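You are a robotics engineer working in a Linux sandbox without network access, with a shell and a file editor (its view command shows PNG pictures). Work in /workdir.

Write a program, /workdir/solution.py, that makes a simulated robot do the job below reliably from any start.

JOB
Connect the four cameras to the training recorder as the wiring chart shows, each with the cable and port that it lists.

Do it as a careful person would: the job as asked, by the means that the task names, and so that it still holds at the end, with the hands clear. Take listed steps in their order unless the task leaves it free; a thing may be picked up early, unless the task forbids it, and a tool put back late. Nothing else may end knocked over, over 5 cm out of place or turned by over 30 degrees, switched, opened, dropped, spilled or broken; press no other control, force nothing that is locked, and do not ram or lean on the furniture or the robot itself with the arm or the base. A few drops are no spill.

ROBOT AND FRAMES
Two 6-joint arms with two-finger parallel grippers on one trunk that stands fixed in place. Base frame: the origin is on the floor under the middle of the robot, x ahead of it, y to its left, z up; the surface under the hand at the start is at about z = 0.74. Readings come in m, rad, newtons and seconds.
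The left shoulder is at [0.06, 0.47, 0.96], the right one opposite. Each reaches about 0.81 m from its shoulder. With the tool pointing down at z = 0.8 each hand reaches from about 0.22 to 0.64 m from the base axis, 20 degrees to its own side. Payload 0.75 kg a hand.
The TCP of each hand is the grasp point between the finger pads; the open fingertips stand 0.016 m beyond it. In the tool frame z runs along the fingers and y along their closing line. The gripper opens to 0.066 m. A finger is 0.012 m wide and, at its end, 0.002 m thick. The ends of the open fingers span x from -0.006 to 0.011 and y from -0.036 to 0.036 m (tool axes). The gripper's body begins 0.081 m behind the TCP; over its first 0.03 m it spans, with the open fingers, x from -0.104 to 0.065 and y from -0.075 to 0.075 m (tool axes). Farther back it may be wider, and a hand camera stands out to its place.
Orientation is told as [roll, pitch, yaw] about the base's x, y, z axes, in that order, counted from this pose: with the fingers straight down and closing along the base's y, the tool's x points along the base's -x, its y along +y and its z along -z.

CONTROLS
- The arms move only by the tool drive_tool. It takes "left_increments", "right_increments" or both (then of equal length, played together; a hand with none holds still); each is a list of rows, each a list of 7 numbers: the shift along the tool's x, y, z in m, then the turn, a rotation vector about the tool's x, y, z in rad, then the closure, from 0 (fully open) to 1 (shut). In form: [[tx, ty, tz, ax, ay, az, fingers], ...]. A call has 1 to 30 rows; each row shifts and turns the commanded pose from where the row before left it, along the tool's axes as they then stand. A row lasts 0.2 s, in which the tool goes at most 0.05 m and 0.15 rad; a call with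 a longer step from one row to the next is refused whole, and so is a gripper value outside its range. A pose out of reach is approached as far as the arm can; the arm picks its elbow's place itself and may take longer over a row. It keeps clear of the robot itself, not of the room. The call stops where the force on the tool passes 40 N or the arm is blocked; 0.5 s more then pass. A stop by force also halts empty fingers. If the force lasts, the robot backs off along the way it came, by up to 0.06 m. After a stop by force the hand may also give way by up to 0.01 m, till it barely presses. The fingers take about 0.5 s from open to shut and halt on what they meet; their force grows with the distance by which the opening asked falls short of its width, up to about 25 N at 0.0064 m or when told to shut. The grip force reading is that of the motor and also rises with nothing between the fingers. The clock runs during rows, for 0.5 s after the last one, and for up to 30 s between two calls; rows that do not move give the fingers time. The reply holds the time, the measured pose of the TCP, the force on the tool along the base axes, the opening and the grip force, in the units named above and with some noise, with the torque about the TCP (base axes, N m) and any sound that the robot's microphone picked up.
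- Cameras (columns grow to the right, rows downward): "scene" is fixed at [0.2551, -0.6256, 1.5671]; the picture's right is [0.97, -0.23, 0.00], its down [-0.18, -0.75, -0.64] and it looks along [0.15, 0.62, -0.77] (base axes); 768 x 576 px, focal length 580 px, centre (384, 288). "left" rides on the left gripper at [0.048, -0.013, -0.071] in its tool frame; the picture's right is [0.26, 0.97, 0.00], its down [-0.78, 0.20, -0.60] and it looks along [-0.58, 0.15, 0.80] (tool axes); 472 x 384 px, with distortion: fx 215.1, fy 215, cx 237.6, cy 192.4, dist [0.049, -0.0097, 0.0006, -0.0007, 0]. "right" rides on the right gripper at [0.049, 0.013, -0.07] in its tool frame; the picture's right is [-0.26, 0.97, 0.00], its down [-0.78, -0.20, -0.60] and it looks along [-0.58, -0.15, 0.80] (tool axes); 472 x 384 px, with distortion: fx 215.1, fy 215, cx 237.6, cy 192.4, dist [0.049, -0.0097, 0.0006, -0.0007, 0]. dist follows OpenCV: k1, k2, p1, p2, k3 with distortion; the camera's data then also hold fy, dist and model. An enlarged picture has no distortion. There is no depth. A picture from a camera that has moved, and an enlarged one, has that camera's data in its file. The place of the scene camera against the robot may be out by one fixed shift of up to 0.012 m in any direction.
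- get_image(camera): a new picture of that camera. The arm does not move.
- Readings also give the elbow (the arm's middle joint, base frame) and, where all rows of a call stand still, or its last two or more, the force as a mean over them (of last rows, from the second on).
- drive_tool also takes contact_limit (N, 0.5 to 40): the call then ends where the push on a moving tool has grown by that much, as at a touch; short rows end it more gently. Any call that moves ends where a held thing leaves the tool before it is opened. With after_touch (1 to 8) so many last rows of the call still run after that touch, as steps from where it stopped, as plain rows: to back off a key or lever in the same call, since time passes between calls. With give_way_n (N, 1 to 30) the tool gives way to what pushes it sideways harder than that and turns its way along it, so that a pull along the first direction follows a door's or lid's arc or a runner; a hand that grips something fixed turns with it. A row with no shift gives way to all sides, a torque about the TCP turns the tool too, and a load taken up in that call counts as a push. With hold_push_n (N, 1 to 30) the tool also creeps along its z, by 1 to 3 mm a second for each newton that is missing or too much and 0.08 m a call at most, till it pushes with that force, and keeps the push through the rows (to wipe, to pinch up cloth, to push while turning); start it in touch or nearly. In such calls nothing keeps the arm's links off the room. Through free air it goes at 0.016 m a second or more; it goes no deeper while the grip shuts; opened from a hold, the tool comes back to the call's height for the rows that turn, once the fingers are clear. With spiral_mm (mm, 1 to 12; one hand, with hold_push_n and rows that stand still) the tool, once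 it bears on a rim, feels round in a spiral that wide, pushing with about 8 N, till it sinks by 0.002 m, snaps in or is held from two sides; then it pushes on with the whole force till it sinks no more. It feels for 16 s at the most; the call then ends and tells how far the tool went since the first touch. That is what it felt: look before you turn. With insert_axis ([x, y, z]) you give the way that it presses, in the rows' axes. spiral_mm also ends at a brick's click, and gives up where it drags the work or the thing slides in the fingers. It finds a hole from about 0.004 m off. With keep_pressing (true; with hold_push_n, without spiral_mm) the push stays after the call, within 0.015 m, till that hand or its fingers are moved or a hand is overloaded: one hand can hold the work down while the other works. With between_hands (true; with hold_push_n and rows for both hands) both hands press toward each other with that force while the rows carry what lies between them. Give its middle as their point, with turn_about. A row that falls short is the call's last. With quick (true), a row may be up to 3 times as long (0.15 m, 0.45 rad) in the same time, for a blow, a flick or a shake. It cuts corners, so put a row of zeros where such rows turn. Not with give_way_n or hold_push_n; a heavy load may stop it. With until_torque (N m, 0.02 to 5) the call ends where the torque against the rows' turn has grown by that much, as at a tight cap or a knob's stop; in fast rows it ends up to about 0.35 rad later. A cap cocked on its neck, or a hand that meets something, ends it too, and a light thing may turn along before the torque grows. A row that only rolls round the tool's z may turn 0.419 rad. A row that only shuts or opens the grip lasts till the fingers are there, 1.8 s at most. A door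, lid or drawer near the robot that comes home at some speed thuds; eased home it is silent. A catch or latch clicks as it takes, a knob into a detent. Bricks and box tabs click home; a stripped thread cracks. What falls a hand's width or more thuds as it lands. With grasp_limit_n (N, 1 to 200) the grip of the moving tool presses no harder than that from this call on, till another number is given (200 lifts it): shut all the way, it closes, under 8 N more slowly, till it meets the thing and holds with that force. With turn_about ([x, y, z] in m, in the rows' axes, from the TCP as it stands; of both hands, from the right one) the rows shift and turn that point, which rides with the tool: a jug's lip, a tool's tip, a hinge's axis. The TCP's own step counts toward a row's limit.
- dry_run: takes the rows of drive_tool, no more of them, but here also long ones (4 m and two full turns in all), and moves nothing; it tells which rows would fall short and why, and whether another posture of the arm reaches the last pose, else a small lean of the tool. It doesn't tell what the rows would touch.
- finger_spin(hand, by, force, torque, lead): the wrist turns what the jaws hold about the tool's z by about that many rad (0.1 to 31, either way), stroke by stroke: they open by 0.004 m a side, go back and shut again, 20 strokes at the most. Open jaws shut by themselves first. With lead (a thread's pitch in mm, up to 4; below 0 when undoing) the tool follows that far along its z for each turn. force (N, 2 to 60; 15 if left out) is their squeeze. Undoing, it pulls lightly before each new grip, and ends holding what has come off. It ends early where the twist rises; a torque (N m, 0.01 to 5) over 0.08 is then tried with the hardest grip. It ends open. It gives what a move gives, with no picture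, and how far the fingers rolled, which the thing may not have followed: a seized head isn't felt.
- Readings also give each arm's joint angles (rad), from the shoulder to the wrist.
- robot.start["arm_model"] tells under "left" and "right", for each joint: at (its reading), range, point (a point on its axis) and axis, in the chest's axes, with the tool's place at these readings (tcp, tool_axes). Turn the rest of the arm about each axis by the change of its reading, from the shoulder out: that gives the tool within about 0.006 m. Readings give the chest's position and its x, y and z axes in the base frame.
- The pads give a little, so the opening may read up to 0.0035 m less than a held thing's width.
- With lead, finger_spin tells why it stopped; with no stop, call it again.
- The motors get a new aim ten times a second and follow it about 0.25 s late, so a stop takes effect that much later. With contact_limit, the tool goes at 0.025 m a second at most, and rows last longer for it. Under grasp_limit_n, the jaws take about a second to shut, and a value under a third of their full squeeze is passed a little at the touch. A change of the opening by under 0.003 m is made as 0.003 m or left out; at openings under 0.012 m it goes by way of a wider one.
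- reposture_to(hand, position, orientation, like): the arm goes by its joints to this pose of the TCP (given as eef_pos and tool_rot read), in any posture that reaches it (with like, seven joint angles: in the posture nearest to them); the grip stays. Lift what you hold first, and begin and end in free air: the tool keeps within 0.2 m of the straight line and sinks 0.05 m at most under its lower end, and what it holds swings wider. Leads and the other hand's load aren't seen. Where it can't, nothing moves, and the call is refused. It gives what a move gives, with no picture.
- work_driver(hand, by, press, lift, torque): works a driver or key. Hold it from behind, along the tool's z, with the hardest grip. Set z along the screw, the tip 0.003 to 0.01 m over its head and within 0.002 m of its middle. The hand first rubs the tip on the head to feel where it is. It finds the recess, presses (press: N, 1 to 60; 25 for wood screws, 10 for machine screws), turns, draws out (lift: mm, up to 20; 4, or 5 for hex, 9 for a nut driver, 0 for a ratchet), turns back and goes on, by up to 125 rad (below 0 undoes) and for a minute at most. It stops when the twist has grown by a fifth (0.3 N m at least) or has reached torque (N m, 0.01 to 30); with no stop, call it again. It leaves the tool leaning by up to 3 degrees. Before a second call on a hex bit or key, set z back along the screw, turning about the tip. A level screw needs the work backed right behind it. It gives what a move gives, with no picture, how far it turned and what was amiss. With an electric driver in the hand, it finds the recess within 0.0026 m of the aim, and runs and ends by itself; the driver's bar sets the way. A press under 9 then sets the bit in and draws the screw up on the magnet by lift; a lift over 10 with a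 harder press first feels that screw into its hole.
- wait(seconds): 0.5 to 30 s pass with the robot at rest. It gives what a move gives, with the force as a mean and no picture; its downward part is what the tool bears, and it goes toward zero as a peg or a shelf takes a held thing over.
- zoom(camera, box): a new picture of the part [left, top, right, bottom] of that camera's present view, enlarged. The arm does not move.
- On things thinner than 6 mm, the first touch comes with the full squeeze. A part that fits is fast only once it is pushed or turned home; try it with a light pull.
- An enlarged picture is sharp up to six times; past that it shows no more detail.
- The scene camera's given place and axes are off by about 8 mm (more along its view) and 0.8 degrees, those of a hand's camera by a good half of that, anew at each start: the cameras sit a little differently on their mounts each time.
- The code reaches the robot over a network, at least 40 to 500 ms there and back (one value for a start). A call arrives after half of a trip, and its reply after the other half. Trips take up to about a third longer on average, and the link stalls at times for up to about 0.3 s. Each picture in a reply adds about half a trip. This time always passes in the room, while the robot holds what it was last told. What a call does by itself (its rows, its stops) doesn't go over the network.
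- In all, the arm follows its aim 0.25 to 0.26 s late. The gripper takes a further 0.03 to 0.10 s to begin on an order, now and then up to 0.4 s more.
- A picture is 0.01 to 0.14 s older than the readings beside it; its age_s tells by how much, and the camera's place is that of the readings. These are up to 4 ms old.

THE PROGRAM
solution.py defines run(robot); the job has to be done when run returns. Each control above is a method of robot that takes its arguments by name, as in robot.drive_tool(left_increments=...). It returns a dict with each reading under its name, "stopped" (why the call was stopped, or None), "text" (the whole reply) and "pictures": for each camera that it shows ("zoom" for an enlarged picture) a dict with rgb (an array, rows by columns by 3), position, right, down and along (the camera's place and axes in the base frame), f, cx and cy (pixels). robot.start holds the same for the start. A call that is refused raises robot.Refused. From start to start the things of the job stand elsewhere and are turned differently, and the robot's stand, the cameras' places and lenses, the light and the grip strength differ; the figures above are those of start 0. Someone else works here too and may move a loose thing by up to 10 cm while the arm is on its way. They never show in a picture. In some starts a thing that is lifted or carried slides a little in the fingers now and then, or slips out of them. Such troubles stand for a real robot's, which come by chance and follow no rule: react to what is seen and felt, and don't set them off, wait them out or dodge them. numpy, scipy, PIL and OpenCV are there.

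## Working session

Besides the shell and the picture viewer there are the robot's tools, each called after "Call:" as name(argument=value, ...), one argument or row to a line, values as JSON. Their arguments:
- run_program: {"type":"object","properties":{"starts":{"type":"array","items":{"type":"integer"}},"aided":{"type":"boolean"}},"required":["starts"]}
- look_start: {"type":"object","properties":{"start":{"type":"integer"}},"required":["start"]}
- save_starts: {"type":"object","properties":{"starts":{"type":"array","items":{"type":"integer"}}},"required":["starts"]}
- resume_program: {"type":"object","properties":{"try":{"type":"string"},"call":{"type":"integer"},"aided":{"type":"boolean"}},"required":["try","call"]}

Start 0 reads:
time_s: 0.0
left_eef_pos: [0.3337, 0.1199, 1.0068]
left_tool_rot: [0.01, 0.007, 0.0]
left_ft_force: [-0.7, 0.3, 0.1]
left_moment: [-0.03, 0.02, -0.04]
left_width: 0.066
left_grip_force: 0.1
left_joint angles: [0.908, 0.307, 0.0, 1.333, 0.0, 1.513, 0.906]
left_elbow: [0.1511, 0.354, 1.2283]
right_eef_pos: [0.263, -0.1229, 1.0916]
right_tool_rot: [-0.01, 0.005, 0.0]
right_ft_force: [-0.1, 1.3, 0.3]
right_moment: [-0.03, 0.01, -0.01]
right_width: 0.066
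right_grip_force: 0.0
right_joint angles: [1.042, 0.164, 0.0, 1.255, 0.0, 1.735, 1.042]
right_elbow: [0.1141, -0.3768, 1.2459]
chest position: [-0.0, 0.0001, 0.9601]
chest axes: [[1.0, 0.0, 0.0], [0.0, 1.0, 0.0], [0.0, 0.0, 1.0]]
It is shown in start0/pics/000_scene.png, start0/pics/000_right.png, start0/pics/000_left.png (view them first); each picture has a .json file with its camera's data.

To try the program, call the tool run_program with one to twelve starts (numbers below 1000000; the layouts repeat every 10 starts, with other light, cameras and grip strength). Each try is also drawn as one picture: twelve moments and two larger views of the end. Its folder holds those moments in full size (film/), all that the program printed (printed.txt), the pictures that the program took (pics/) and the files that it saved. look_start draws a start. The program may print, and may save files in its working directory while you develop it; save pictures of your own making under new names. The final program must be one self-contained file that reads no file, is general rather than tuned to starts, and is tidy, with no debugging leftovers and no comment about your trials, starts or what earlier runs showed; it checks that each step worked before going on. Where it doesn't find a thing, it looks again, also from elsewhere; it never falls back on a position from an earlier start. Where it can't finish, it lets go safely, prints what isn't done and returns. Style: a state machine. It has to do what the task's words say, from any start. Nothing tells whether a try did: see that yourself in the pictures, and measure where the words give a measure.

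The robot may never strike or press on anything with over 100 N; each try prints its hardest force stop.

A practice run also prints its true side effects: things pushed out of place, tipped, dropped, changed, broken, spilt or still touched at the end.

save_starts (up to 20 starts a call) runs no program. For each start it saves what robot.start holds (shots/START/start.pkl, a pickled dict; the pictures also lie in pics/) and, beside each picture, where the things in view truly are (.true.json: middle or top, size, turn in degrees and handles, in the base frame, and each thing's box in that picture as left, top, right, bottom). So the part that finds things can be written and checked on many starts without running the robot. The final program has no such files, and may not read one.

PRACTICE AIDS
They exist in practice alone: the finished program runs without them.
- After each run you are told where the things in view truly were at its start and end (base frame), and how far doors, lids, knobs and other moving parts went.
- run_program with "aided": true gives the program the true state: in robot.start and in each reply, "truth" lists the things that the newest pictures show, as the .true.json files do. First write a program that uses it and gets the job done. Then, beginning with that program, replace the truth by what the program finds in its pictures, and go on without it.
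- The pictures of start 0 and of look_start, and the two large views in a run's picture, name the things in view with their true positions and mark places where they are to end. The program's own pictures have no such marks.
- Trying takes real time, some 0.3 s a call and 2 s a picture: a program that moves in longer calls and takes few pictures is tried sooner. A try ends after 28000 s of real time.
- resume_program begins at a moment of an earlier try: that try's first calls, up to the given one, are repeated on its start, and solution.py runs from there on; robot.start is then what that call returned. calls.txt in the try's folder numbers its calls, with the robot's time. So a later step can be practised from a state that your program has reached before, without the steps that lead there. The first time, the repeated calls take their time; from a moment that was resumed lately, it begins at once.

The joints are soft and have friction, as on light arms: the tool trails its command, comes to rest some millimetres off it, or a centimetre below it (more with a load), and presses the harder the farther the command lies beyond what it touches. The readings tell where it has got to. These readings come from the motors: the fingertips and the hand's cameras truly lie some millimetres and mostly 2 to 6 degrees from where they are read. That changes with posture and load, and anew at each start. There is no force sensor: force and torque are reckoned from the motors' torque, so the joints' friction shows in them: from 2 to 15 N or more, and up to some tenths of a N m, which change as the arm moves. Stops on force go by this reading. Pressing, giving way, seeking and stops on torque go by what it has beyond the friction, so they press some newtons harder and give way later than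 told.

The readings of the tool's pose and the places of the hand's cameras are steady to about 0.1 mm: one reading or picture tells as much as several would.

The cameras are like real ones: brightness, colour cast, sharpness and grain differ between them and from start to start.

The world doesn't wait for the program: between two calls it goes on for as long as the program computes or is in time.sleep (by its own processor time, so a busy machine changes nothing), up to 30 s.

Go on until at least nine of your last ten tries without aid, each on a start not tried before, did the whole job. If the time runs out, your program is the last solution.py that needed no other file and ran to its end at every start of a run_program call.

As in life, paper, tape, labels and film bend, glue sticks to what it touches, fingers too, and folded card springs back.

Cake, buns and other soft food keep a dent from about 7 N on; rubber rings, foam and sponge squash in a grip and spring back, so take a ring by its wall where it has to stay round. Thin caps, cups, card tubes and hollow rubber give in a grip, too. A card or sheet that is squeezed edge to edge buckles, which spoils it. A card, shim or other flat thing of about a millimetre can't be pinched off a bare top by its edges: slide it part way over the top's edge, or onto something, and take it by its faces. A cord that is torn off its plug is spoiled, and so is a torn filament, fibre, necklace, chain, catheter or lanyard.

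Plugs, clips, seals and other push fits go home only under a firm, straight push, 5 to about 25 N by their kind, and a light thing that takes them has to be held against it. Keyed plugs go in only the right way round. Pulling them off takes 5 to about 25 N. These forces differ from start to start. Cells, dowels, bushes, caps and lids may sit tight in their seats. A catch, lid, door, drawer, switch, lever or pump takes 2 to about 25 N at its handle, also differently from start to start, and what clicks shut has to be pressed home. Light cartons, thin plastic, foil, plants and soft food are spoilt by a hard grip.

```bash
cd /workdir; ls -laR . | head -50; cat start0/pics/*.json; nproc; python3 -V
```

```text
.:
total 16
drwxr-xr-x  4 agent agent 4096 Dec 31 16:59 .
drwxr-xr-x 22 root  root  4096 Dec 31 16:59 ..
drwxr-xr-x  2 agent agent 4096 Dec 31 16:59 pics
drwxr-xr-x  3 agent agent 4096 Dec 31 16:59 start0

./pics:
total 8
drwxr-xr-x 2 agent agent 4096 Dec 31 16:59 .
drwxr-xr-x 4 agent agent 4096 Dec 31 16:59 ..

./start0:
total 12
drwxr-xr-x 3 agent agent 4096 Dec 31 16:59 .
drwxr-xr-x 4 agent agent 4096 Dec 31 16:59 ..
drwxr-xr-x 2 agent agent 4096 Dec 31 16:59 pics

./start0/pics:
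total 1156
drwxr-xr-x 2 agent agent   4096 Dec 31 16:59 .
drwxr-xr-x 3 agent agent   4096 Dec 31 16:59 ..
-rw-r--r-- 1 agent agent    275 Jan  1  1970 000_left.json
-rw-r--r-- 1 agent agent 248301 Jan  1  1970 000_left.png
-rw-r--r-- 1 agent agent    278 Jan  1  1970 000_right.json
-rw-r--r-- 1 agent agent 289668 Jan  1  1970 000_right.png
-rw-r--r-- 1 agent agent    199 Jan  1  1970 000_scene.json
-rw-r--r-- 1 agent agent 619539 Jan  1  1970 000_scene.png
{"position": [0.2856, 0.1064, 1.0779], "right": [-0.2556, 0.9667, 0.0115], "down": [0.7795, 0.199, 0.5939], "along": [0.5719, 0.1608, -0.8044], "f": 215.1, "cx": 237.6, "cy": 192.4, "fy": 215.0, "dist": [0.049, -0.0097, 0.0006, -0.0007, 0], "model": "radial", "age_s": 0.111}{"position": [0.2143, -0.1082, 1.1609], "right": [0.2559, 0.9666, -0.0122], "down": [0.7785, -0.1985, 0.5954], "along": [0.5731, -0.1618, -0.8034], "f": 215.1, "cx": 237.6, "cy": 192.4, "fy": 215.0, "dist": [0.049, -0.0097, 0.0006, -0.0007, 0], "model": "radial", "age_s": 0.12}{"position": [0.2551, -0.6256, 1.5671], "right": [0.9731, -0.2304, 0.0], "down": [-0.1779, -0.7513, -0.6355], "along": [0.1464, 0.6184, -0.7721], "f": 580.0, "cx": 384.0, "cy": 288.0, "age_s": 0.125}2
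Python 3.13.15
```

View /workdir/start0/pics/000_scene.png

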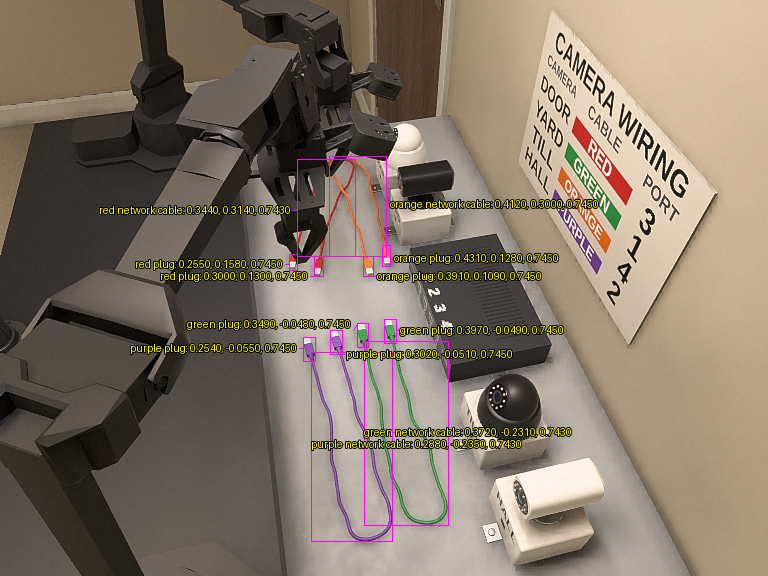

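View /workdir/start0/pics/000_right.png

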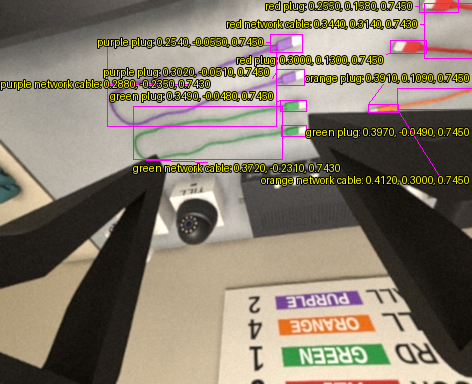

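View /workdir/start0/pics/000_left.png

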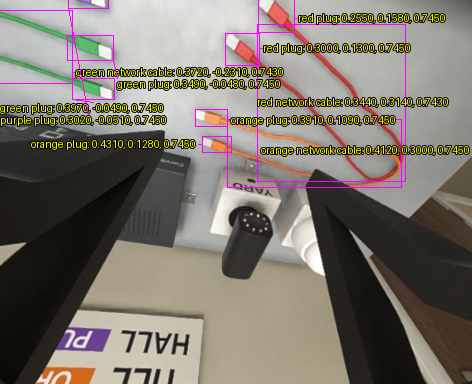

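Call:
save_starts(
  starts=[0,1,2,3,4,5,6,7,8,9,10,11,12,13,14,15,16,17,18,19],
)

```text
shots/0: start.pkl, pics/000_scene.true.json, pics/000_right.true.json, pics/000_left.true.json
shots/1: start.pkl, pics/000_scene.true.json, pics/000_right.true.json, pics/000_left.true.json
shots/2: start.pkl, pics/000_scene.true.json, pics/000_right.true.json, pics/000_left.true.json
shots/3: start.pkl, pics/000_scene.true.json, pics/000_right.true.json, pics/000_left.true.json
shots/4: start.pkl, pics/000_scene.true.json, pics/000_right.true.json, pics/000_left.true.json
shots/5: start.pkl, pics/000_scene.true.json, pics/000_right.true.json, pics/000_left.true.json
shots/6: start.pkl, pics/000_scene.true.json, pics/000_right.true.json, pics/000_left.true.json
shots/7: start.pkl, pics/000_scene.true.json, pics/000_right.true.json, pics/000_left.true.json
shots/8: start.pkl, pics/000_scene.true.json, pics/000_right.true.json, pics/000_left.true.json
shots/9: start.pkl, pics/000_scene.true.json, pics/000_right.true.json, pics/000_left.true.json
shots/10: start.pkl, pics/000_scene.true.json, pics/000_right.true.json, pics/000_left.true.json
shots/11: start.pkl, pics/000_scene.true.json, pics/000_right.true.json, pics/000_left.true.json
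shots/12: start.pkl, pics/000_scene.true.json, pics/000_right.true.json, pics/000_left.true.json
shots/13: start.pkl, pics/000_scene.true.json, pics/000_right.true.json, pics/000_left.true.json
shots/14: start.pkl, pics/000_scene.true.json, pics/000_right.true.json, pics/000_left.true.json
shots/15: start.pkl, pics/000_scene.true.json, pics/000_right.true.json, pics/000_left.true.json
shots/16: start.pkl, pics/000_scene.true.json, pics/000_right.true.json, pics/000_left.true.json
shots/17: start.pkl, pics/000_scene.true.json, pics/000_right.true.json, pics/000_left.true.json
shots/18: start.pkl, pics/000_scene.true.json, pics/000_right.true.json, pics/000_left.true.json
shots/19: start.pkl, pics/000_scene.true.json, pics/000_right.true.json, pics/000_left.true.json
```

Call:
look_start(
  start=1,
)

```text
time_s: 0.0
left_eef_pos: [0.2642, 0.1206, 1.0682]
left_tool_rot: [0.011, 0.005, -0.002]
left_ft_force: [-0.7, -0.3, -0.9]
left_moment: [0.0, -0.04, -0.02]
left_width: 0.0661
left_grip_force: 0.0
left_joint angles: [1.042, 0.164, 0.0, 1.335, 0.0, 1.655, 1.04]
left_elbow: [0.1141, 0.377, 1.246]
right_eef_pos: [0.3728, -0.1892, 1.0082]
right_tool_rot: [-0.009, 0.007, 0.002]
right_ft_force: [0.3, 0.3, 0.6]
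right_moment: [0.0, -0.03, -0.03]
right_width: 0.0661
right_grip_force: 0.1
right_joint angles: [0.731, 0.223, 0.0, 1.452, -0.002, 1.478, 0.73]
right_elbow: [0.153, -0.387, 1.2391]
chest position: [0.0, -0.0, 0.9599]
chest axes: [[1.0, 0.0, 0.0], [0.0, 1.0, 0.0], [0.0, 0.0, 1.0]]
pictures: runs/002_start1/pics/000_scene.png, runs/002_start1/pics/000_right.png, runs/002_start1/pics/000_left.png
```

```bash
cd /workdir; ls -R shots/0 runs; cat shots/0/pics/000_scene.true.json; echo; cat shots/0/pics/000_left.true.json; python3 -c "
import pickle
s=pickle.load(open('shots/0/start.pkl','rb'))
for k,v in s.items():
    if k!='pictures': print(k,repr(v))
for k,v in s['pictures'].items():
    print(k,{a:(b if a!='rgb' else b.shape) for a,b in v.items()})
"; pip list 2>/dev/null
```

```text
runs:
002_start1

runs/002_start1:
pics

runs/002_start1/pics:
000_left.json
000_left.png
000_right.json
000_right.png
000_scene.json
000_scene.png

shots/0:
pics
start.pkl

shots/0/pics:
000_left.json
000_left.png
000_left.true.json
000_right.json
000_right.png
000_right.true.json
000_scene.json
000_scene.png
000_scene.true.json
{"time_s": 0.0, "things": [{"name": "red network cable", "centre": [0.344, 0.314, 0.743], "corners": [[0.262, 0.18, 0.745], [0.306, 0.153, 0.745], [0.422, 0.427, 0.742], [0.379, 0.443, 0.742]], "top_z": 0.745, "box": [297, 159, 355, 256]}, {"name": "red plug", "centre": [0.255, 0.158, 0.745], "size": [0.014, 0.011, 0.047], "yaw": 163.0, "tilt": 90, "foot_top_z": [0.74, 0.751], "box": [289, 254, 297, 270]}, {"name": "red plug", "centre": [0.3, 0.13, 0.745], "size": [0.014, 0.011, 0.047], "yaw": 163.0, "tilt": 90, "foot_top_z": [0.74, 0.751], "box": [314, 256, 323, 276]}, {"name": "green network cable", "centre": [0.372, -0.231, 0.743], "corners": [[0.349, -0.071, 0.745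], [0.354, -0.369, 0.742], [0.4, -0.37, 0.742], [0.397, -0.073, 0.745]], "top_z": 0.745, "box": [364, 341, 448, 525]}, {"name": "green plug", "centre": [0.349, -0.048, 0.745], "size": [0.014, 0.011, 0.047], "yaw": -2.0, "tilt": 90, "foot_top_z": [0.74, 0.751], "box": [357, 323, 368, 347]}, {"name": "green plug", "centre": [0.397, -0.049, 0.745], "size": [0.014, 0.011, 0.047], "yaw": -2.0, "tilt": 90, "foot_top_z": [0.74, 0.751], "box": [384, 319, 396, 343]}, {"name": "orange network cable", "centre": [0.412, 0.3, 0.745], "corners": [[0.382, 0.438, 0.748], [0.392, 0.133, 0.745], [0.434, 0.151, 0.745], [0.42, 0.438, 0.746]], "top_z": 0.748, "box": [329, 156, 386, 256]}, {"name": "orange plug", "centre": [0.391, 0.109, 0.745], "size": [0.014, 0.011, 0.047], "yaw": 179.0, "tilt": 90, "foot_top_z": [0.74, 0.751], "box": [363, 256, 373, 276]}, {"name": "orange plug", "centre": [0.431, 0.128, 0.745], "size": [0.014, 0.011, 0.047], "yaw": 174.0, "tilt": 90, "foot_top_z": [0.74, 0.751], "box": [382, 245, 390, 266]}, {"name": "purple network cable", "centre": [0.288, -0.235, 0.743], "corners": [[0.256, -0.078, 0.745], [0.274, -0.376, 0.742], [0.319, -0.371, 0.742], [0.304, -0.075, 0.745]], "top_z": 0.745, "box": [311, 352, 392, 541]}, {"name": "purple plug", "centre": [0.254, -0.055, 0.745], "size": [0.014, 0.011, 0.047], "yaw": 4.0, "tilt": 90, "foot_top_z": [0.74, 0.751], "box": [303, 337, 315, 361]}, {"name": "purple plug", "centre": [0.302, -0.051, 0.745], "size": [0.014, 0.011, 0.047], "yaw": 4.0, "tilt": 90, "foot_top_z": [0.74, 0.751], "box": [330, 330, 342, 354]}]}
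{"time_s": 0.0, "things": [{"name": "red network cable", "centre": [0.344, 0.314, 0.743], "corners": [[0.262, 0.18, 0.745], [0.306, 0.153, 0.745], [0.422, 0.427, 0.742], [0.379, 0.443, 0.742]], "top_z": 0.745, "box": [257, 24, 405, 181]}, {"name": "red plug", "centre": [0.255, 0.158, 0.745], "size": [0.014, 0.011, 0.047], "yaw": 163.0, "tilt": 90, "foot_top_z": [0.74, 0.751], "box": [258, -1, 294, 32]}, {"name": "red plug", "centre": [0.3, 0.13, 0.745], "size": [0.014, 0.011, 0.047], "yaw": 163.0, "tilt": 90, "foot_top_z": [0.74, 0.751], "box": [225, 33, 259, 65]}, {"name": "green network cable", "centre": [0.372, -0.231, 0.743], "corners": [[0.349, -0.071, 0.745], [0.354, -0.369, 0.742], [0.4, -0.37, 0.742], [0.397, -0.073, 0.745]], "top_z": 0.745, "box": [-8, 10, 72, 83]}, {"name": "green plug", "centre": [0.349, -0.048, 0.745], "size": [0.014, 0.011, 0.047], "yaw": -2.0, "tilt": 90, "foot_top_z": [0.74, 0.751], "box": [67, 35, 113, 60]}, {"name": "green plug", "centre": [0.397, -0.049, 0.745], "size": [0.014, 0.011, 0.047], "yaw": -2.0, "tilt": 90, "foot_top_z": [0.74, 0.751], "box": [72, 78, 114, 99]}, {"name": "orange network cable", "centre": [0.412, 0.3, 0.745], "corners": [[0.382, 0.438, 0.748], [0.392, 0.133, 0.745], [0.434, 0.151, 0.745], [0.42, 0.438, 0.746]], "top_z": 0.748, "box": [227, 119, 401, 187]}, {"name": "orange plug", "centre": [0.391, 0.109, 0.745], "size": [0.014, 0.011, 0.047], "yaw": 179.0, "tilt": 90, "foot_top_z": [0.74, 0.751], "box": [195, 109, 227, 126]}, {"name": "orange plug", "centre": [0.431, 0.128, 0.745], "size": [0.014, 0.011, 0.047], "yaw": 174.0, "tilt": 90, "foot_top_z": [0.74, 0.751], "box": [202, 136, 231, 152]}, {"name": "purple network cable", "centre": [0.288, -0.235, 0.743], "corners": [[0.256, -0.078, 0.745], [0.274, -0.376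, 0.742], [0.319, -0.371, 0.742], [0.304, -0.075, 0.745]], "top_z": 0.745}, {"name": "purple plug", "centre": [0.254, -0.055, 0.745], "size": [0.014, 0.011, 0.047], "yaw": 4.0, "tilt": 90, "foot_top_z": [0.74, 0.751]}, {"name": "purple plug", "centre": [0.302, -0.051, 0.745], "size": [0.014, 0.011, 0.047], "yaw": 4.0, "tilt": 90, "foot_top_z": [0.74, 0.751], "box": [68, -4, 108, 8]}]}stopped None
text 'time_s: 0.0\nleft_eef_pos: [0.3337, 0.1199, 1.0068]\nleft_tool_rot: [0.01, 0.007, 0.0]\nleft_ft_force: [-0.7, 0.3, 0.1]\nleft_moment: [-0.03, 0.02, -0.04]\nleft_width: 0.066\nleft_grip_force: 0.1\nleft_joint angles: [0.908, 0.307, 0.0, 1.333, 0.0, 1.513, 0.906]\nleft_elbow: [0.1511, 0.354, 1.2283]\nright_eef_pos: [0.263, -0.1229, 1.0916]\nright_tool_rot: [-0.01, 0.005, 0.0]\nright_ft_force: [-0.1, 1.3, 0.3]\nright_moment: [-0.03, 0.01, -0.01]\nright_width: 0.066\nright_grip_force: 0.0\nright_joint angles: [1.042, 0.164, 0.0, 1.255, 0.0, 1.735, 1.042]\nright_elbow: [0.1141, -0.3768, 1.2459]\nchest position: [-0.0, 0.0001, 0.9601]\nchest axes: [[1.0, 0.0, 0.0], [0.0, 1.0, 0.0], [0.0, 0.0, 1.0]]'
time_s 0.0
left_eef_pos [0.3337, 0.1199, 1.0068]
left_tool_rot [0.01, 0.007, 0.0]
left_ft_force [-0.7, 0.3, 0.1]
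left_moment [-0.03, 0.02, -0.04]
left_width 0.066
left_grip_force 0.1
left_joint angles [0.908, 0.307, 0.0, 1.333, 0.0, 1.513, 0.906]
left_elbow [0.1511, 0.354, 1.2283]
right_eef_pos [0.263, -0.1229, 1.0916]
right_tool_rot [-0.01, 0.005, 0.0]
right_ft_force [-0.1, 1.3, 0.3]
right_moment [-0.03, 0.01, -0.01]
right_width 0.066
right_grip_force 0.0
right_joint angles [1.042, 0.164, 0.0, 1.255, 0.0, 1.735, 1.042]
right_elbow [0.1141, -0.3768, 1.2459]
chest position [-0.0, 0.0001, 0.9601]
chest axes [[1.0, 0.0, 0.0], [0.0, 1.0, 0.0], [0.0, 0.0, 1.0]]
arm_model {'left': {'at': [0.90775, 0.30788, 0.0, 1.33378, -0.00052, 1.5132, 0.90635], 'range': [[-3.05433, 3.05433], [-1.81514, 1.22173], [0.0, 0.0], [0.03491, 3.10669], [-3.05433, 3.05433], [-1.8326, 2.19911], [-3.05433, 3.05433]], 'point': [[0.06, 0.47, -0.048], [0.06, 0.47, 0.0], [0.06, 0.47, 0.0], [0.1509, 0.3536, 0.2678], [0.2737, 0.1964, 0.2537], [0.3351, 0.1178, 0.2466], [0.3343, 0.1189, 0.1419]], 'axis': [[0.0, 0.0, -1.0], [0.7881, 0.6155, 0.0], [0.0, 0.0, 0.0], [0.7881, 0.6155, 0.0], [-0.614, 0.7862, 0.0708], [0.7882, 0.6155, 0.0005], [0.0078, -0.0108, 0.9999]], 'slides': [False, False, False, False, False, False, False], 'tcp': [0.3336, 0.1199, 0.0469], 'tool_axes': [[-1.0, 0.0006, 0.007], [0.0007, 0.9999, 0.0108], [-0.007, 0.0108, -0.9999]]}, 'right': {'at': [1.04214, 0.16476, 0.0, 1.25489, -0.00035, 1.73451, 1.04109], 'range': [[-3.05433, 3.05433], [-1.81514, 1.22173], [0.0, 0.0], [0.03491, 3.10669], [-3.05433, 3.05433], [-1.8326, 2.19911], [-3.05433, 3.05433]], 'point': [[0.06, -0.47, -0.0481], [0.06, -0.47, 0.0], [0.06, -0.47, 0.0], [0.1145, -0.3768, 0.2862], [0.2142, -0.206, 0.3163], [0.2641, -0.1207, 0.3313], [0.2634, -0.1219, 0.2266]], 'axis': [[0.0, 0.0, 1.0], [-0.8635, 0.5044, 0.0], [0.0, 0.0, 0.0], [-0.8635,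 0.5044, 0.0], [0.4987, 0.8536, 0.1505], [-0.8634, 0.5045, -0.0003], [-0.0061, -0.0111, -0.9999]], 'slides': [False, False, False, False, False, False, False], 'tcp': [0.2629, -0.1229, 0.1316], 'tool_axes': [[-1.0, 0.0, 0.0053], [-0.0001, 0.9999, -0.0111], [-0.0053, -0.0111, -0.9999]]}}
scene {'position': array([ 0.2551, -0.6256,  1.5671]), 'right': array([ 0.9731, -0.2304,  0.    ]), 'down': array([-0.1779, -0.7513, -0.6355]), 'along': array([ 0.1464,  0.6184, -0.7721]), 'f': 580.0, 'cx': 384.0, 'cy': 288.0, 'age_s': 0.125, 'rgb': (576, 768, 3)}
right {'position': array([ 0.2143, -0.1082,  1.1609]), 'right': array([ 0.2559,  0.9666, -0.0122]), 'down': array([ 0.7785, -0.1985,  0.5954]), 'along': array([ 0.5731, -0.1618, -0.8034]), 'f': 215.1, 'cx': 237.6, 'cy': 192.4, 'fy': 215.0, 'dist': array([ 0.049 , -0.0097,  0.0006, -0.0007,  0.    ]), 'model': 'radial', 'age_s': 0.12, 'rgb': (384, 472, 3)}
left {'position': array([0.2856, 0.1064, 1.0779]), 'right': array([-0.2556,  0.9667,  0.0115]), 'down': array([0.7795, 0.199 , 0.5939]), 'along': array([ 0.5719,  0.1608, -0.8044]), 'f': 215.1, 'cx': 237.6, 'cy': 192.4, 'fy': 215.0, 'dist': array([ 0.049 , -0.0097,  0.0006, -0.0007,  0.    ]), 'model': 'radial', 'age_s': 0.111, 'rgb': (384, 472, 3)}
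```

```bash
cd /workdir; python3 -c "
import pickle,numpy as np
from PIL import Image
for g in range(3):
    ims=[pickle.load(open(f'shots/{i}/start.pkl','rb'))['pictures']['scene']['rgb'] for i in range(g*4,g*4+4)]
    Image.fromarray(np.vstack([np.hstack(ims[:2]),np.hstack(ims[2:])])).save(f'pics/m{g}.png')
"
```

```text
(no output)
```

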